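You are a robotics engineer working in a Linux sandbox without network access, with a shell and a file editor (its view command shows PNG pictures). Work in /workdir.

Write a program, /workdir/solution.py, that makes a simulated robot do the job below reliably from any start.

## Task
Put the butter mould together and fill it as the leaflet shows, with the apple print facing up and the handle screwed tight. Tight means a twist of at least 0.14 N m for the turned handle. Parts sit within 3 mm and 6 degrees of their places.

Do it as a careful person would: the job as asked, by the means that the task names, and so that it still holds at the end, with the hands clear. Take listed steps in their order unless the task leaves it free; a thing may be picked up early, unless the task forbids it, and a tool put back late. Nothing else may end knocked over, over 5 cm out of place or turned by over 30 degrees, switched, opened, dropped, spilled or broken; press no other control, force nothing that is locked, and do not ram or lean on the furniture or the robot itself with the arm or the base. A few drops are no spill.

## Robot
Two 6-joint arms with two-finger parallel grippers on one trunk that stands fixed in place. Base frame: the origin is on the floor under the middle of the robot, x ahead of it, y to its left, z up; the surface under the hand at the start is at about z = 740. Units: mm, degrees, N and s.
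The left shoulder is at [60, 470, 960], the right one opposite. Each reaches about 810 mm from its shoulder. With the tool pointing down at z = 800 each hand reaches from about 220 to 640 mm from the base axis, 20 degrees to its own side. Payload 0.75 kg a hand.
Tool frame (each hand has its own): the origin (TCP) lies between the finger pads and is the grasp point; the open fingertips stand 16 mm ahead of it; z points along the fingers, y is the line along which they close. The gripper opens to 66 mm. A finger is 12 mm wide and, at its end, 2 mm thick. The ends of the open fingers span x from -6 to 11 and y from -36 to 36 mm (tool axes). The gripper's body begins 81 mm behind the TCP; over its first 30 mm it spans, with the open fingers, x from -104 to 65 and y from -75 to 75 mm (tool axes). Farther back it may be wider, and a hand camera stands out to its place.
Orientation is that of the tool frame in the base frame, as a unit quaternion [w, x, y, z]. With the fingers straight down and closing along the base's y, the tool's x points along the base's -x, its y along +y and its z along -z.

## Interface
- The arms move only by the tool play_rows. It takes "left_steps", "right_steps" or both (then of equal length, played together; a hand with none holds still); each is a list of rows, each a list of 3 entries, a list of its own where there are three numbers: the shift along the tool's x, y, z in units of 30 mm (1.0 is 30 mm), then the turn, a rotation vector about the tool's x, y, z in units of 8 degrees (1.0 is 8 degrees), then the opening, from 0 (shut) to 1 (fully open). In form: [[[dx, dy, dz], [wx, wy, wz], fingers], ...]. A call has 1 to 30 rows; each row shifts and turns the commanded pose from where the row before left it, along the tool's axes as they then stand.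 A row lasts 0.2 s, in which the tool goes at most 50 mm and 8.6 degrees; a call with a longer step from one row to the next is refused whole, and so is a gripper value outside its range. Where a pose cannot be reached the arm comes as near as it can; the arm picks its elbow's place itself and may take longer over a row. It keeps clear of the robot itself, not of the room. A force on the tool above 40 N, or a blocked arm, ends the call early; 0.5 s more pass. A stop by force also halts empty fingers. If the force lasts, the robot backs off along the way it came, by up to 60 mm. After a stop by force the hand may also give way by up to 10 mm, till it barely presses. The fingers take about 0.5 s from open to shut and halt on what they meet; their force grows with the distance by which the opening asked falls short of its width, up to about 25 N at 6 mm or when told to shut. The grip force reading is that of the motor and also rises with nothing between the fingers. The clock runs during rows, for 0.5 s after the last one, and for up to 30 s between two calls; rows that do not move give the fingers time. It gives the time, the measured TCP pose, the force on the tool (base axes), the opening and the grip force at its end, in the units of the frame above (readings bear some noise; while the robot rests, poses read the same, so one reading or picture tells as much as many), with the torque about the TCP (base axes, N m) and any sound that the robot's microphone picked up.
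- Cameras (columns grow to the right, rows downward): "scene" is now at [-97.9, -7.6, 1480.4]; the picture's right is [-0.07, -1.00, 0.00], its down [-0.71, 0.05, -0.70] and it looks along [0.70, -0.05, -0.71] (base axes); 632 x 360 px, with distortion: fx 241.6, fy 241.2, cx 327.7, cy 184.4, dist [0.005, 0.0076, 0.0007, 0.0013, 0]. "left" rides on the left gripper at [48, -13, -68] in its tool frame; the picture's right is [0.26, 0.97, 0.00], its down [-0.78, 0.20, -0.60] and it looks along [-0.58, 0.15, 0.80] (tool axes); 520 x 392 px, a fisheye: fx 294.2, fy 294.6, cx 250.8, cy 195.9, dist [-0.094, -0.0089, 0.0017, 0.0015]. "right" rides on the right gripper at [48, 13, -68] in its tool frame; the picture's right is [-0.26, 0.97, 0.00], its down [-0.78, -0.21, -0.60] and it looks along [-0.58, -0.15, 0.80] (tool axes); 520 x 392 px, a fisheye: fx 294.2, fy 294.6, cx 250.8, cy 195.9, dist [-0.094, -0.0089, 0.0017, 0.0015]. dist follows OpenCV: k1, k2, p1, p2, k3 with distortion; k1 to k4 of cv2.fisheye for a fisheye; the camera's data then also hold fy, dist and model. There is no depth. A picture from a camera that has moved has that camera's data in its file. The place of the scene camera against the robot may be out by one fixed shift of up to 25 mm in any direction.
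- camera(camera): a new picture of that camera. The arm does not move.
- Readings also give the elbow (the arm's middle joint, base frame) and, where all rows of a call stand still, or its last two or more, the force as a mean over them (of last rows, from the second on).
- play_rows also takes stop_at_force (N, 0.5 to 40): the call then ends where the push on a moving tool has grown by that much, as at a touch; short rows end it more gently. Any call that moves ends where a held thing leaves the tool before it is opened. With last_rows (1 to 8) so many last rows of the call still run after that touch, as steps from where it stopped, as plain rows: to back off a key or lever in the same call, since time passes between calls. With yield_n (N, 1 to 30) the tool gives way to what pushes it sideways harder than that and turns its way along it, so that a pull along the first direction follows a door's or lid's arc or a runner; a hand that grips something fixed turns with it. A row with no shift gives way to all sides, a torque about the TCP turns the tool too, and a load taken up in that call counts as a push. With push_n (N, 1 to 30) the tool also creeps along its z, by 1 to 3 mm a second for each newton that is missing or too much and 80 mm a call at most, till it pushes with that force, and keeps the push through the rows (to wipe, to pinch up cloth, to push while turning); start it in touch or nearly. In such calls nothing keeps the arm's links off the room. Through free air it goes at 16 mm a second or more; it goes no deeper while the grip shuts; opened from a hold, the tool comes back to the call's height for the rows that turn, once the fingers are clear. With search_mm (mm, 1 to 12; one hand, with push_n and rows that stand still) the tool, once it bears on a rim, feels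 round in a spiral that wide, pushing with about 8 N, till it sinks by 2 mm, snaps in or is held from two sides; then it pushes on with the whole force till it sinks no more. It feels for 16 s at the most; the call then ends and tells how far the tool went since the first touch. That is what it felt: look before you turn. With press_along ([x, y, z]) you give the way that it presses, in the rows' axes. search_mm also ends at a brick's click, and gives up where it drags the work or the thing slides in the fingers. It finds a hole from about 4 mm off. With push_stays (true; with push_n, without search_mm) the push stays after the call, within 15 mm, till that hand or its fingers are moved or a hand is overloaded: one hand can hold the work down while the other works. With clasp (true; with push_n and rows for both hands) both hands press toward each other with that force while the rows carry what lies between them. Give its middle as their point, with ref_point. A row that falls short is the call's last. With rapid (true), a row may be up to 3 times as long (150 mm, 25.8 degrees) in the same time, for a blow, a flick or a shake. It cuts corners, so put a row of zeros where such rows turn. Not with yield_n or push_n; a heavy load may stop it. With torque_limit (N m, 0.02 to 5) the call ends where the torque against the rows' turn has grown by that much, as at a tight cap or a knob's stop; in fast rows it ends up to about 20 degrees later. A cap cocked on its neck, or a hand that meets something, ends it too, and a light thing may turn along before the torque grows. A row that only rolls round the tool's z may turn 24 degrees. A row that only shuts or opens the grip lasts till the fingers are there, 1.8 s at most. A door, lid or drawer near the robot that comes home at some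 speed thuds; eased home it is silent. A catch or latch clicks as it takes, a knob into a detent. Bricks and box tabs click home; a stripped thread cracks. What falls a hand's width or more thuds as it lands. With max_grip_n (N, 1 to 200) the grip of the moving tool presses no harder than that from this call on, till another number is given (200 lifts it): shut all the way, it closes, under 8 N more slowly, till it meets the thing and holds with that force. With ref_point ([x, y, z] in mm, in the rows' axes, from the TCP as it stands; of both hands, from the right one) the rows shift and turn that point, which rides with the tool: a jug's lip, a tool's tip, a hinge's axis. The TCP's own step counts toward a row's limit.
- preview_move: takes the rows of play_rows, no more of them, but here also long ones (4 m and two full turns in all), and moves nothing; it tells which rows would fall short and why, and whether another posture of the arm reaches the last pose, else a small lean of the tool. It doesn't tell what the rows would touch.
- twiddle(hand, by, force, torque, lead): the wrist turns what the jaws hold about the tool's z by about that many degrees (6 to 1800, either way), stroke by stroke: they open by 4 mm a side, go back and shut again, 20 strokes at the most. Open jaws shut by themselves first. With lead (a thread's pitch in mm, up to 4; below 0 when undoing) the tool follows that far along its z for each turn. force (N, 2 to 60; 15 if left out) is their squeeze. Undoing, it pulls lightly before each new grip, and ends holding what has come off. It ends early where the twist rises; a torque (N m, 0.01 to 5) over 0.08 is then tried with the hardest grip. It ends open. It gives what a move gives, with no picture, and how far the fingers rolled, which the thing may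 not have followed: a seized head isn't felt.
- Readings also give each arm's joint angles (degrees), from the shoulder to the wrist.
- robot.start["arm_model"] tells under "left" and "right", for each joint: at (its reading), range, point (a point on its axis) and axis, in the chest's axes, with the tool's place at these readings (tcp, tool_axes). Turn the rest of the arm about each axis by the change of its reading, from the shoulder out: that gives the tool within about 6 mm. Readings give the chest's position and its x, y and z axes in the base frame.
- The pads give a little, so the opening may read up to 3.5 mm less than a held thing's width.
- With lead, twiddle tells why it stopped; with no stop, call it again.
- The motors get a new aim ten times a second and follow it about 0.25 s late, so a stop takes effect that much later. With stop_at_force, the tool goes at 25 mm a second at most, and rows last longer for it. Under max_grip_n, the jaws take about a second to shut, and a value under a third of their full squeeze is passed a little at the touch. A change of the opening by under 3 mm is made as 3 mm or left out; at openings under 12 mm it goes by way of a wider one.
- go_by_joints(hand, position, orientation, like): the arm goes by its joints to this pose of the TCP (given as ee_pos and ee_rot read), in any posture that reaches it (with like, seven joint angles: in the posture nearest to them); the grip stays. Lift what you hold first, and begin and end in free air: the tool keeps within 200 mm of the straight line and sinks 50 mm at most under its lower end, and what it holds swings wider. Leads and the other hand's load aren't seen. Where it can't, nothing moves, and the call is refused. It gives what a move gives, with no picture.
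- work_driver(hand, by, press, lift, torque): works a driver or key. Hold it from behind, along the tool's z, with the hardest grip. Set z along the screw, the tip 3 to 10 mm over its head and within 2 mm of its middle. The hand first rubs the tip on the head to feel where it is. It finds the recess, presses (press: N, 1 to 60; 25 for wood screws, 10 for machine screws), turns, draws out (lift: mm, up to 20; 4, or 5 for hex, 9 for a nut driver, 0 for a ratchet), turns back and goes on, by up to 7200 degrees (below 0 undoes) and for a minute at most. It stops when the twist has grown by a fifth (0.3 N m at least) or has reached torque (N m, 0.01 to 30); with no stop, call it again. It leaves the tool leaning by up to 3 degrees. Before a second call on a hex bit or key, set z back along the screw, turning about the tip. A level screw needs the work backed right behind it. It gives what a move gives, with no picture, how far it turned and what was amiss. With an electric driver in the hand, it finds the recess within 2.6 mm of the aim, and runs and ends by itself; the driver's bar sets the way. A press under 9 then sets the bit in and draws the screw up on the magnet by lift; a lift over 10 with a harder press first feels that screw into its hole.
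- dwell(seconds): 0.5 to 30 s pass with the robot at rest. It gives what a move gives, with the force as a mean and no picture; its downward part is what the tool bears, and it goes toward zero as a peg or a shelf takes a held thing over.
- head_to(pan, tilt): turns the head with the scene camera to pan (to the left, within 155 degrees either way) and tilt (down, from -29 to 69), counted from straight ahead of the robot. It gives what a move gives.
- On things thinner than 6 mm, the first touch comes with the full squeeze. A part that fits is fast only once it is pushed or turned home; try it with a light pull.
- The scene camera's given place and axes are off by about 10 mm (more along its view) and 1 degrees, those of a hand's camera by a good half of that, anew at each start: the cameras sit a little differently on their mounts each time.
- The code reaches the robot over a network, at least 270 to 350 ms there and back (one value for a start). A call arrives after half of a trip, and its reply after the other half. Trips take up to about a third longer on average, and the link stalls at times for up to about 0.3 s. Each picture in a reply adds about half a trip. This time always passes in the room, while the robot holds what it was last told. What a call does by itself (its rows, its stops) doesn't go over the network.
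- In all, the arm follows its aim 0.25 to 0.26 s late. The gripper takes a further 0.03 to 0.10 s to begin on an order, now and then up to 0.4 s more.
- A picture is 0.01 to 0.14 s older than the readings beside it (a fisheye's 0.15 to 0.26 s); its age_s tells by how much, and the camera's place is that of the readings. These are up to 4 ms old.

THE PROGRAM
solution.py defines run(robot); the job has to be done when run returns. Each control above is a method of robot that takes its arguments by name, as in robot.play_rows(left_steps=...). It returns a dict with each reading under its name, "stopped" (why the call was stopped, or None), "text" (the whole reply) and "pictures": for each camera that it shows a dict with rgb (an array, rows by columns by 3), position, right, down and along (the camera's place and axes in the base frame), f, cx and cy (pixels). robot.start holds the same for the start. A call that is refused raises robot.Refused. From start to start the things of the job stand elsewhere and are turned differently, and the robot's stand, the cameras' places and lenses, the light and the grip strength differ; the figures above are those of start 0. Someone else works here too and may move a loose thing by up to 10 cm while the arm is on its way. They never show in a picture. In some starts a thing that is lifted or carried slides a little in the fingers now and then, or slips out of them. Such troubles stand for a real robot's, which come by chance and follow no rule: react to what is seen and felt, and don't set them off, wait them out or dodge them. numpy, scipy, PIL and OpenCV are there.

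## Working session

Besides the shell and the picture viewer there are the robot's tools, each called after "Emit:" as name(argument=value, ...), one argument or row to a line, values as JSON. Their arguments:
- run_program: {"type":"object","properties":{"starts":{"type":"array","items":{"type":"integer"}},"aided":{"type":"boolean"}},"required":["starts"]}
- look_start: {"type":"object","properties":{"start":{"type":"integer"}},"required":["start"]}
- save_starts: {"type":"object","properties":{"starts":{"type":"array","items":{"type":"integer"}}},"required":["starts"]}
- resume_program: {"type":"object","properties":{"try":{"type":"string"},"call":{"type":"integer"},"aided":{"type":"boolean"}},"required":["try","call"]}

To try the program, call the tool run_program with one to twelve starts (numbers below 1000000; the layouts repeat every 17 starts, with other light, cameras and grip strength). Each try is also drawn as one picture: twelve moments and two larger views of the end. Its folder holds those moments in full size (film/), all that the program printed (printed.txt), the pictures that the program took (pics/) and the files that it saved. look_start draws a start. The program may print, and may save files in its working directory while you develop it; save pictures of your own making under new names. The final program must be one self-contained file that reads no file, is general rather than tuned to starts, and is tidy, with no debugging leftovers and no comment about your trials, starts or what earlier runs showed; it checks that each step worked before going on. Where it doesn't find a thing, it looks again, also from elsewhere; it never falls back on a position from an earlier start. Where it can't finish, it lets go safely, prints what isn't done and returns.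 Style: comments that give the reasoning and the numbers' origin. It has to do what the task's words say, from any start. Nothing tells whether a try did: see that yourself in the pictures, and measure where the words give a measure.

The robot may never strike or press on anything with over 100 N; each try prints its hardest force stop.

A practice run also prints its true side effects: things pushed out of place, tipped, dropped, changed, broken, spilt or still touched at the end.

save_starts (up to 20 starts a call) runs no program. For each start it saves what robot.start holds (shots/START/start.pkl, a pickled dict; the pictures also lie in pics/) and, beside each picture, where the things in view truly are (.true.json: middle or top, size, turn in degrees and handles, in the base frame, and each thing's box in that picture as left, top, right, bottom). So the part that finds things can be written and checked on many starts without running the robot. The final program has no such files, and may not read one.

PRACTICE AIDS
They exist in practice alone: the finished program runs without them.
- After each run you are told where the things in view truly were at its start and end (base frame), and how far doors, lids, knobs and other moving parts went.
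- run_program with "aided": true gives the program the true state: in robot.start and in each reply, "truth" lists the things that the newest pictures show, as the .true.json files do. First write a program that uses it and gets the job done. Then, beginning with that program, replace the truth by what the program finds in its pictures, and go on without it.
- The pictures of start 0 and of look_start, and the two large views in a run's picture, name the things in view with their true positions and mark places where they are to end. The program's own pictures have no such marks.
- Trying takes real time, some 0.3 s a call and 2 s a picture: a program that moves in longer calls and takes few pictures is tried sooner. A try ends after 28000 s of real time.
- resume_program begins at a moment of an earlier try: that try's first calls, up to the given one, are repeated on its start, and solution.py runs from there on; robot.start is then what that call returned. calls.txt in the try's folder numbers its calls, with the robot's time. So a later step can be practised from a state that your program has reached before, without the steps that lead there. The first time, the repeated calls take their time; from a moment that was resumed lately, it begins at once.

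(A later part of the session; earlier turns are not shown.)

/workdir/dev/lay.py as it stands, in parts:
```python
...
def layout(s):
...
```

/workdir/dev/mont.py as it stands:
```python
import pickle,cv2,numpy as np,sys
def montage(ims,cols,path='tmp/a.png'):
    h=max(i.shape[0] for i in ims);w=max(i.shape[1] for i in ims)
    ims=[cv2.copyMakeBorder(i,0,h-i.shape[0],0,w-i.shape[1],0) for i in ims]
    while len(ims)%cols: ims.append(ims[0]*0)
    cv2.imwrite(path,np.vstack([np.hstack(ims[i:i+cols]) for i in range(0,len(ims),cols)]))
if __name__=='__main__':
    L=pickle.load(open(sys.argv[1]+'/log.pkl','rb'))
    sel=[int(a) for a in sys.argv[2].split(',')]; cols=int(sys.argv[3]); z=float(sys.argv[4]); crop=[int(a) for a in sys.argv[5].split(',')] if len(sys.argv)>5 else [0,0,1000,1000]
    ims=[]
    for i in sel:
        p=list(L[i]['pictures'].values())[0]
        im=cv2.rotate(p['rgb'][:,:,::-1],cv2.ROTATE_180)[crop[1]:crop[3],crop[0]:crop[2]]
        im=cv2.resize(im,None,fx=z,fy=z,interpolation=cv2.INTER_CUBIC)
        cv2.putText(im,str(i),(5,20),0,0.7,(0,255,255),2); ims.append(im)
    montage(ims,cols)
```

Emit:
run_program(
  starts=[5],
  aided=true,
)

```text
start 5: the program ran to its end; ended at 51 s after 19 calls; force stops 0; side effects: none; picture: runs/010_start5/film.png
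truly, at the start (base frame, mm): mould base middle [434.0, 87.0, 756.0], turned 129.0 degrees; apple print board middle [656.0, 431.0, 746.0], turned 88.0 degrees; grooved side middle [533.0, 359.0, 786.0], turned -95.0 degrees; end board middle [541.0, -102.0, 781.0], turned -7.0 degrees; mould clamp middle [725.0, -333.0, 759.0], turned -173.0 degrees; grooved side middle [589.0, 354.0, 786.0], turned 85.0 degrees; end board middle [592.0, -108.0, 781.0], turned -7.0 degrees; mould clamp middle [586.0, -230.0, 759.0], turned 153.0 degrees; butter block middle [440.0, -175.0, 769.0], turned -142.0 degrees; pressing board middle [305.0, 395.0, 755.0], turned -15.0 degrees; turned handle middle [457.0, -315.0, 757.0], turned 68.0 degrees; butter slate middle [452.0, -131.0, 743.0], turned -79.0 degrees; short rack middle [566.0, -105.0, 750.0], turned -97.0 degrees; long rack middle [561.0, 356.0, 750.0], turned -95.0 degrees
truly, at the end (base frame, mm): mould base middle [356.0, 59.0, 756.0], turned 149.0 degrees; grooved side middle [583.0, 351.0, 786.0], turned -80.0 degrees; end board middle [541.0, -102.0, 781.0], turned -7.0 degrees; mould clamp middle [725.0, -333.0, 759.0], turned -173.0 degrees; grooved side middle [638.0, 360.0, 786.0], turned 100.0 degrees; end board middle [592.0, -108.0, 781.0], turned -7.0 degrees; mould clamp middle [586.0, -230.0, 759.0], turned 153.0 degrees; butter block middle [440.0, -175.0, 769.0], turned -142.0 degrees; pressing board middle [305.0, 395.0, 755.0], turned -15.0 degrees; turned handle middle [457.0, -315.0, 757.0], turned 68.0 degrees; long rack middle [611.0, 356.0, 750.0], turned -80.0 degrees; butter slate middle [452.0, -131.0, 743.0], turned -79.0 degrees; short rack middle [566.0, -105.0, 750.0], turned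 -97.0 degrees
right  t 2.5 cmd [ 380. -420. 1000.] err [-0.8  2.5 -1.8] [ 0.1  0.7 -0.1] F [9.4, 1.2, 1.5] 66.1
left above t 5.5 cmd [540. 110. 880.] err [-4.5  1.3  1.2] [0.1 0.7 0.3] F [-12.9, 8.6, 0.8] 0.0
left down t 11.6 cmd [540. 110. 735.] err [-0.9 -1.1 25. ] [-0.   0.5  0.1] F [-0.3, 0.7, 0.6] w 0.0 stopped in row 14 (left hand): the force on the tool changed by as much as was asked; the commanded pose now lies on the row's line, as far along as the tool got []
left up t 13.0 cmd [540. 110. 772.] err [ -3.4   0.7 -10.9] [ 0.5  0.8 -0.1] F [10.7, -8.6, -8.1] w 0.0 None []
left push t 22.3 cmd [360. 110. 772.] err [17.2 10.4  3.8] [-0.  -0.8  1.6] F [10.7, -4.0, 0.6] w 0.0 None []
left  t 24.2 cmd [372. 110. 772.] err [3.9 8.9 3.9] [ 0.2 -0.5  0.5] F [-8.6, 13.9, 7.8] w 0.0 None []
left  t 27.4 cmd [372. 110. 912.] err [ -2.    4.7 -10.1] [1.  0.4 0.2] F [0.1, -0.4, -7.3] w 0.0 None []
left above t 30.6 cmd [480. 355. 880.] err [-0.7 -0.6 -4.1] [-0.5  0.4 -0.2] F [11.0, -3.5, -2.3] 0.0
left down t 36.9 cmd [480. 355. 735.] err [ 2.4 -2.5 25.3] [-0.8 -0.7  0. ] F [-1.8, 0.5, -1.1] w 0.0 stopped in row 15 (left hand): the force on the tool changed by as much as was asked; the commanded pose now lies on the row's line, as far along as the tool got []
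left up t 38.3 cmd [480.  355.  770.3] err [-2.4 -1.1 -4.5] [ 0.3  0.8 -0.2] F [8.8, -2.7, -8.3] w 0.0 None []
left push t 43.1 cmd [570.  355.  770.3] err [-7.7 -3.3 -0.2] [ 0.   0.6 -0.3] F [-13.7, 1.7, 2.3] w 0.0 None []
left  t 45.0 cmd [558.  355.  770.3] err [-4.5 -0.1 -8.7] [ 0.3  1.5 -0.1] F [11.9, -2.2, -6.1] w 0.0 None []
left  t 48.2 cmd [558.  355.  910.3] err [ -6.8   0.4 -14.4] [ 0.4  2.2 -0.1] F [0.6, 1.0, -6.7] w 0.0 None []
left  t 51.0 cmd [ 380.  420. 1000.] err [ 3.1 -0.7  1.4] [-0.1  0.7 -0.6] F [10.6, -1.7, 0.5] 0.0
```

```bash
cd /workdir; sed -n '/^def run/,$p' runs/006_start13/solution.py; sed -n 1,200p runs/006_start13/printed.txt | cut -c1-200 | tail -90
```

```text
def run(robot):
    H={'right':Arm(robot,'right'),'left':Arm(robot,'left')}
    for h,s in (('left',1),('right',-1)):
        A=H[h]; jgo(A,[330,s*660,880],tool(s*60,0,0))
        for g in (1,.75,.5,.3,.15,0,1):
            r=A.go(A.p,g=g,n=4,tag='g'); A.snap(g); LOG[-1]['state']=r
    A=H['right']; rec=[]
    def mv(q,n=1):
        r=A.r.play_rows(right_steps=A.rows(*fk('right',q),n=n))
        rec.append((q.copy(),r)); return r
    for p in ([380,-30,900],[330,-250,900]):
        jgo(A,p,tool(40,0,0)); q0=ik('right',A.p,A.R)
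        for k in range(3):
            r=robot.dwell(seconds=0.5); print(r['right_ee_pos'],r['right_joint angles'])
        for j in (0,1,3,4,5,6):
            a=.25 if j<4 else .5
            out=[]
            for d in list(range(1,8))+list(range(6,-8,-1))+list(range(-6,1)):
                q=q0.copy();q[j]+=d*a; r=mv(q)
                out.append(round(ik('right',r['right_ee_pos'],quat2R(r['right_ee_rot']))[j]-q0[j],2))
            print(j,a,' '.join(map(str,out)))
    LOG.append(rec);dump()
left  t 6.2 cmd [330. 660. 880.] err [ 0.8 -6.3 -8.2] [-2.   0.9 -0.1] F [8.1, 6.5, -1.9] 66.0
left g t 7.8 cmd [330. 660. 880.] err [ 0.9 -6.2 -8.2] [-1.9  0.8 -0.1] F [6.0, 4.7, -1.7] w 66.0 None []
left g t 10.2 cmd [330. 660. 880.] err [ 1.  -6.  -8.3] [-1.8  0.7 -0.1] F [7.3, 4.8, -0.8] w 49.9 None []
left g t 12.6 cmd [330. 660. 880.] err [ 1.  -5.9 -8.4] [-1.6  0.5 -0.1] F [8.0, 5.2, -1.5] w 33.0 None []
left g t 15.0 cmd [330. 660. 880.] err [ 1.1 -6.3 -8.3] [-2.   0.3 -0.2] F [6.1, 4.5, -1.9] w 20.0 None []
left g t 17.8 cmd [330. 660. 880.] err [ 0.7 -5.9 -8.2] [-1.8  0.4  0.2] F [2.1, 2.1, -4.1] w 9.9 None []
left g t 20.2 cmd [330. 660. 880.] err [ 0.1 -5.5 -7.9] [-1.6  0.5  0.2] F [2.4, 1.9, -3.7] w 0.0 None []
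left g t 23.2 cmd [330. 660. 880.] err [-0.1 -5.3 -7.9] [-1.6  0.5  0. ] F [2.0, 1.2, 0.6] w 65.8 None []
right  t 29.4 cmd [ 330. -660.  880.] err [ 0.7  4.9 -7.5] [1.5 0.3 0.2] F [7.7, -3.4, -2.1] 66.0
right g t 31.1 cmd [ 330. -660.  880.] err [ 0.5  5.  -7.5] [1.5 0.3 0.1] F [7.3, -4.2, -1.5] w 66.0 None []
right g t 33.5 cmd [ 330. -660.  880.] err [ 0.2  4.3 -7.6] [1.6 0.3 0.3] F [6.1, -4.3, -1.9] w 49.9 None []
right g t 36.0 cmd [ 330. -660.  880.] err [ 0.   4.  -7.5] [1.5 0.3 0.3] F [0.0, -0.2, -3.3] w 33.0 None []
right g t 38.4 cmd [ 330. -660.  880.] err [-0.2  3.9 -7.3] [1.6 0.4 0.1] F [3.5, -2.7, -3.3] w 20.0 None []
right g t 40.8 cmd [ 330. -660.  880.] err [ 0.   4.2 -7.5] [1.6 0.2 0.1] F [6.2, -4.8, -1.7] w 9.9 None []
right g t 43.2 cmd [ 330. -660.  880.] err [-0.2  4.  -7.4] [1.5 0.2 0.1] F [0.7, -0.4, -3.4] w 0.0 None []
right g t 45.8 cmd [ 330. -660.  880.] err [-0.3  4.2 -7.3] [ 1.5  0.2 -0. ] F [6.5, -4.2, -0.7] w 65.8 None []
right  t 52.7 cmd [380. -30. 900.] err [-0.8 -1.2  0.2] [ 0.3 -0.1 -0.2] F [-8.9, -13.1, -2.3] 65.8
[379.3, -31.1, 900.3] [53.9, 41.9, 0.0, 56.4, 0.1, 81.4, 14.1]
[379.4, -31.0, 900.4] [53.9, 41.9, 0.0, 56.3, 0.1, 81.4, 14.1]
[379.5, -31.0, 900.4] [53.9, 42.0, 0.0, 56.3, 0.1, 81.4, 14.1]
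0 0.25 -0.05 0.26 0.53 0.81 1.02 1.36 1.59 1.61 1.44 1.21 0.94 0.62 0.43 0.17 -0.0 -0.21 -0.46 -0.73 -1.03 -1.35 -1.55 -1.56 -1.37 -1.11 -0.88 -0.66 -0.36 -0.09
1 0.25 0.31 0.28 0.3 1.14 1.19 1.26 2.06 2.05 2.12 2.04 2.06 2.04 2.05 1.5 1.42 1.24 1.0 0.99 0.79 0.26 0.03 -0.01 -0.16 -0.11 -0.13 -0.1 -0.2 -0.15
3 0.25 0.64 0.69 0.74 1.24 1.44 1.56 1.57 1.66 1.41 1.22 1.2 0.34 0.73 0.34 -0.85 -0.42 -0.77 -1.57 -1.18 -1.5 -1.64 -1.81 -1.62 -1.24 -0.95 -0.46 -0.47 -0.4
4 0.5 0.26 0.74 0.99 1.38 2.21 2.89 2.95 2.95 2.7 1.93 1.61 1.09 0.68 0.35 -0.51 -0.86 -1.18 -1.6 -2.34 -2.66 -3.18 -3.18 -2.63 -2.57 -1.6 -1.15 -0.74 -0.25
5 0.5 0.28 0.94 1.04 1.82 2.09 2.88 3.5 3.52 2.68 2.46 2.15 1.67 1.05 0.52 0.06 -0.35 -1.21 -1.49 -2.1 -2.69 -3.28 -3.28 -2.9 -2.51 -2.2 -1.33 -0.66 -0.06
6 0.5 0.46 1.04 1.37 1.83 1.96 2.84 3.3 3.3 2.83 2.25 1.95 1.29 1.03 0.03 -0.39 -0.58 -1.24 -1.83 -2.21 -2.67 -2.83 -2.83 -2.54 -2.09 -1.85 -1.58 -0.75 -0.29
right  t 243.3 cmd [ 330. -250.  900.] err [-0.2  1.3 -3.8] [-0.3  0.6  0.2] F [8.4, 6.1, -0.5] 65.8
[329.5, -248.9, 896.1] [39.3, 6.7, 0.0, 114.4, 0.0, 59.6, -0.9]
[329.5, -249.0, 896.1] [39.3, 6.7, 0.0, 114.5, 0.1, 59.6, -0.9]
[329.4, -249.1, 896.1] [39.3, 6.7, 0.0, 114.5, 0.1, 59.5, -0.9]
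0 0.25 0.27 0.43 0.64 0.94 1.18 1.49 1.72 1.72 1.61 1.4 1.13 0.92 0.61 0.43 0.16 -0.03 -0.33 -0.59 -0.77 -1.15 -1.41 -1.49 -1.47 -1.27 -0.94 -0.75 -0.44 -0.13
1 0.25 0.2 0.21 0.26 0.45 0.53 0.8 1.08 1.09 1.09 1.09 1.09 1.08 0.75 0.74 0.42 0.2 0.1 -0.27 -0.34 -0.58 -0.86 -0.98 -0.99 -1.05 -1.01 -1.03 -1.02 -0.54
3 0.25 0.27 0.37 0.54 0.84 1.12 1.49 1.58 1.61 1.55 1.53 1.15 0.72 0.73 0.68 0.22 -0.12 -0.31 -0.3 -0.61 -0.63 -1.11 -1.1 -1.15 -1.04 -0.86 -0.78 -0.26 -0.12
4 0.5 0.5 0.67 1.51 1.8 2.39 3.07 3.41 3.11 2.86 2.56 2.15 1.56 1.01 0.59 -0.38 -0.26 -0.97 -1.4 -2.19 -2.49 -3.21 -3.04 -2.32 -2.32 -1.48 -0.76 -0.76 -0.17
5 0.5 -0.11 0.48 1.09 1.82 1.95 2.69 3.24 3.26 2.4 2.18 1.54 1.2 0.86 0.28 -0.42 -0.88 -1.39 -1.77 -2.4 -2.76 -3.74 -3.8 -2.88 -2.06 -1.77 -1.68 -0.79 -0.56
6 0.5 0.32 0.46 1.07 1.69 2.41 2.41 3.13 3.14 2.55 2.08 1.45 1.5 0.44 -0.07 -0.43 -0.9 -1.38 -1.98 -2.48 -2.94 -3.55 -2.79 -2.64 -2.49 -1.77 -1.64 -0.86 -0.38
```

```bash
cd /workdir; python dev/mont.py runs/005_start13 0,1,4,8,14,20,29,31,37,46,52,58 4 0.95; python - <<'EOF'
import pickle
L=pickle.load(open('/workdir/runs/005_start13/log.pkl','rb'))
print([(i,r['tag']) for i,r in enumerate(L)]); print(L[3].keys())
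print({k:round(float(v),2) for k,v in pickle.load(open('/workdir/tmp/ba13.pkl','rb'))[3].items()})
EOF
```

```text
[(0, 'end board'), (1, 'end board'), (2, 'end board'), (3, 'end board'), (4, 'end board'), (5, 'mould clamp'), (6, 'mould clamp'), (7, 'mould clamp'), (8, 'mould clamp'), (9, 'mould clamp'), (10, 'mould clamp'), (11, 'end board'), (12, 'end board'), (13, 'end board'), (14, 'end board'), (15, 'end board'), (16, 'mould clamp'), (17, 'mould clamp'), (18, 'mould clamp'), (19, 'mould clamp'), (20, 'mould clamp'), (21, 'butter block'), (22, 'butter block'), (23, 'butter block'), (24, 'butter block'), (25, 'butter block'), (26, 'butter block'), (27, 'turned handle'), (28, 'turned handle'), (29, 'turned handle'), (30, 'turned handle'), (31, 'turned handle'), (32, 'turned handle'), (33, 'mould base'), (34, 'mould base'), (35, 'mould base'), (36, 'mould base'), (37, 'mould base'), (38, 'mould base'), (39, 'apple print board'), (40, 'apple print board'), (41, 'apple print board'), (42, 'apple print board'), (43, 'apple print board'), (44, 'apple print board'), (45, 'grooved side'), (46, 'grooved side'), (47, 'grooved side'), (48, 'grooved side'), (49, 'grooved side'), (50, 'grooved side'), (51, 'grooved side'), (52, 'grooved side'), (53, 'grooved side'), (54, 'grooved side'), (55, 'grooved side'), (56, 'grooved side'), (57, 'pressing board'), (58, 'pressing board'), (59, 'pressing board'), (60, 'pressing board'), (61, 'pressing board')]
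dict_keys(['stopped', 'text', 'taken', 'truth', 'pictures', 'tag', 'state', 'thing'])
{'bh': 21.87, 'sl': 89.02, 'si': 29.03, 'so': 42.28, 'sd': 8.45, 'px': 38.67, 'pr': 3.58, 'gx0': 51.14, 'gx1': 62.12, 'gd': 3.6, 'st': 67.9, 'n0': 68.39, 'n1': 79.55, 'cb': 18.77, 'ci': 42.57, 'ph': 14.4, 'sr': 3.67, 'hx': 38.7, 'hr': 4.12, 'ring': 24.0, 'rw': 6.14, 'rh': 18.81, 'rg': 15.01, 'rw2': 6.13, 'rg2': 12.07, 'sp': 28.11, 'sp2': 26.09, 'bl': 107.98, 'bw': 61.62, 'sL': 87.91, 'sT': 5.95, 'sH': 74.45, 'eT': 4.89, 'eW': 32.61, 'eH': 65.03, 'cT': 4.86, 'cL': 51.83, 'cH': 35.2, 'pL': 50.01, 'pW': 28.53, 'pH': 11.28, 'qL': 50.23, 'qW': 28.29, 'h1': 3.84, 'hr0': 12.58, 'h2': 9.47, 'hr1': 9.83, 'h3': 15.23, 'hr1b': 9.77, 'h4': 22.23, 'h5': 36.74, 'hr2': 9.06, 'hR': 16.37}
```

View /workdir/tmp/a.png

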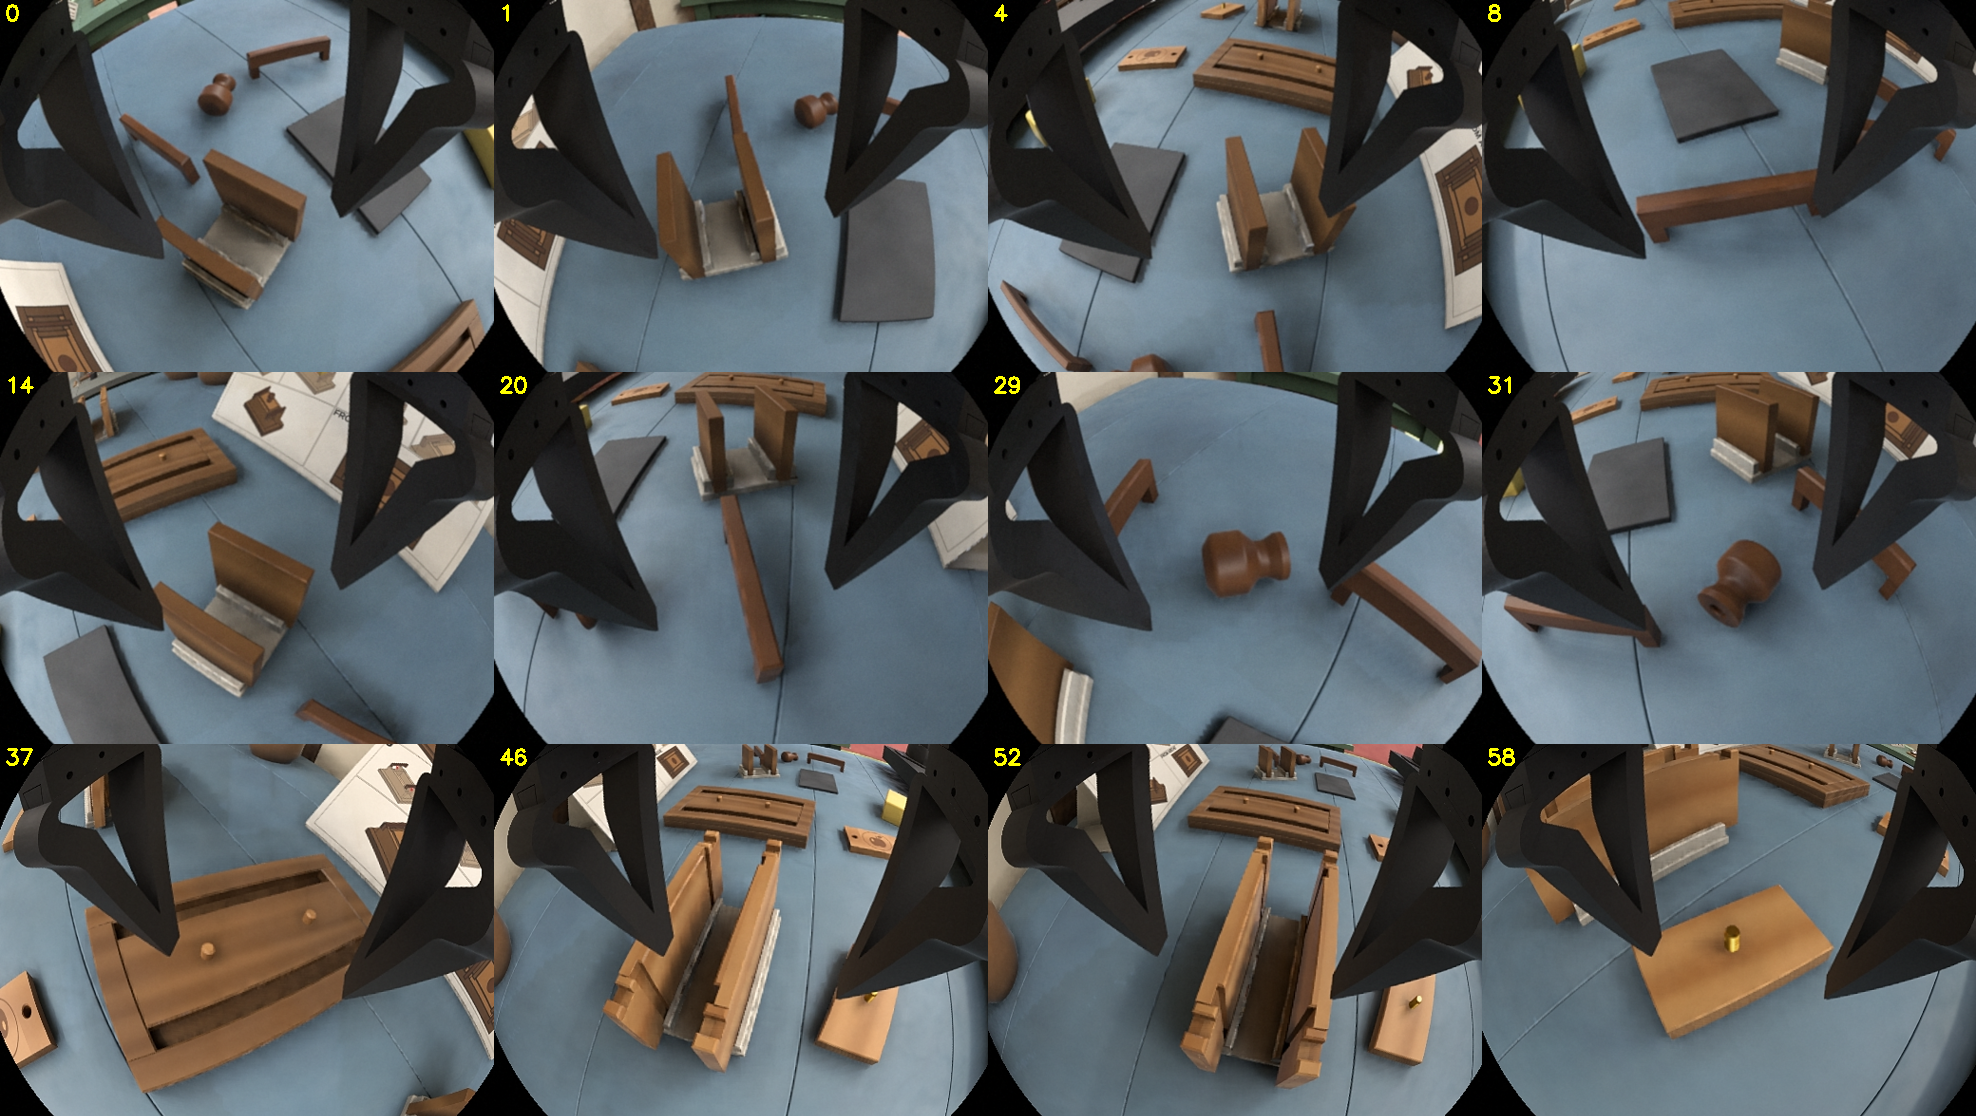

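```bash
cd /workdir; python - <<'EOF'
import sys; sys.path.insert(0,'dev')
from lay import *
import collections
z=collections.Counter();names=collections.Counter()
for f in glob.glob('shots/*/pics/*.true.json'):
    for t in json.load(open(f))['things']:
        names[t['name']]+=1
        if t['name']=='mould base': z[tuple(t['foot_top_z'])]+=1
print(z,names)
for s in range(17):
    for t in layout(s):
        if 'leaflet' in t['name']: print(s,t)
L=pickle.load(open('runs/006_start13/log.pkl','rb'))
print(L[3]['state']['text']); print({k:v for k,v in L[3]['state'].items() if k not in('text','truth')})
ims=[]
for s in list(range(17))+list(range(101,119)):
    d=pickle.load(open(f'shots/{s}/start.pkl','rb'));ims.append(d['pictures']['scene']['rgb'][80:310,120:510,::-1].copy())
montage(ims,5)
EOF
```

```text
Counter({(740.0, 773.0): 171}) Counter({'grooved side': 342, 'end board': 342, 'mould clamp': 342, 'mould base': 171, 'apple print board': 171, 'butter block': 171, 'pressing board': 171, 'turned handle': 171, 'butter slate': 165, 'short rack': 147, 'long rack': 96, 'leaflet': 3})
4 {'name': 'leaflet', 'centre': [770.0, -39.0, 873.0], 'size': [420.0, 193.0, 265.0], 'yaw': -85.0, 'tilt': 0, 'foot_top_z': [740.0, 1005.0], 'box': [26, 212, 233, 397]}
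clock: 15.0
left_ee_pos: [331.1, 653.7, 871.7]
left_ee_rot: [-0.011, -0.499, 0.867, -0.014]
left_force: [6.1, 4.5, -1.9]
left_mean force: [6.7, 4.34, -1.6]
left_wrist_torque: [-0.09, 0.28, -0.03]
left_gripper_width: 20.0
left_gripper_force: 0.0
left_joint angles: [-35.0, 6.4, 0.0, 120.6, 1.7, 54.5, 23.7]
left_elbow: [136.0, 523.0, 1251.9]
right_ee_pos: [308.9, -171.3, 1072.9]
right_ee_rot: [-0.004, -0.002, 1.0, -0.006]
right_force: [1.5, 0.4, -0.9]
right_mean force: [0.39, 0.62, -0.19]
right_wrist_torque: [0.04, 0.0, 0.0]
right_gripper_width: 66.0
right_gripper_force: 0.1
right_joint angles: [50.3, 6.4, 0.0, 79.6, -0.1, 94.8, 50.0]
right_elbow: [118.9, -398.8, 1251.9]
left joints allow a turn about the tool's z of: [200.0, -150.0]
chest position: [-0.2, 0.2, 960.0]
chest axes: [[1.0, 0.0, 0.0], [0.0, 1.0, 0.0], [0.0, 0.0, 1.0]]
head pan, tilt: [19.2, 56.7]
{'stopped': None, 'clock': 15.0, 'left_ee_pos': [331.1, 653.7, 871.7], 'left_ee_rot': [-0.011, -0.499, 0.867, -0.014], 'left_force': [6.1, 4.5, -1.9], 'left_mean force': [6.7, 4.34, -1.6], 'left_wrist_torque': [-0.09, 0.28, -0.03], 'left_gripper_width': 20.0, 'left_gripper_force': 0.0, 'left_joint angles': [-35.0, 6.4, 0.0, 120.6, 1.7, 54.5, 23.7], 'left_elbow': [136.0, 523.0, 1251.9], 'right_ee_pos': [308.9, -171.3, 1072.9], 'right_ee_rot': [-0.004, -0.002, 1.0, -0.006], 'right_force': [1.5, 0.4, -0.9], 'right_mean force': [0.39, 0.62, -0.19], 'right_wrist_torque': [0.04, 0.0, 0.0], 'right_gripper_width': 66.0, 'right_gripper_force': 0.1, 'right_joint angles': [50.3, 6.4, 0.0, 79.6, -0.1, 94.8, 50.0], 'right_elbow': [118.9, -398.8, 1251.9], "left joints allow a turn about the tool's z of": [200.0, -150.0], 'chest position': [-0.2, 0.2, 960.0], 'chest axes': [[1.0, 0.0, 0.0], [0.0, 1.0, 0.0], [0.0, 0.0, 1.0]], 'head pan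, tilt': [19.2, 56.7], 'pictures': {}}
```

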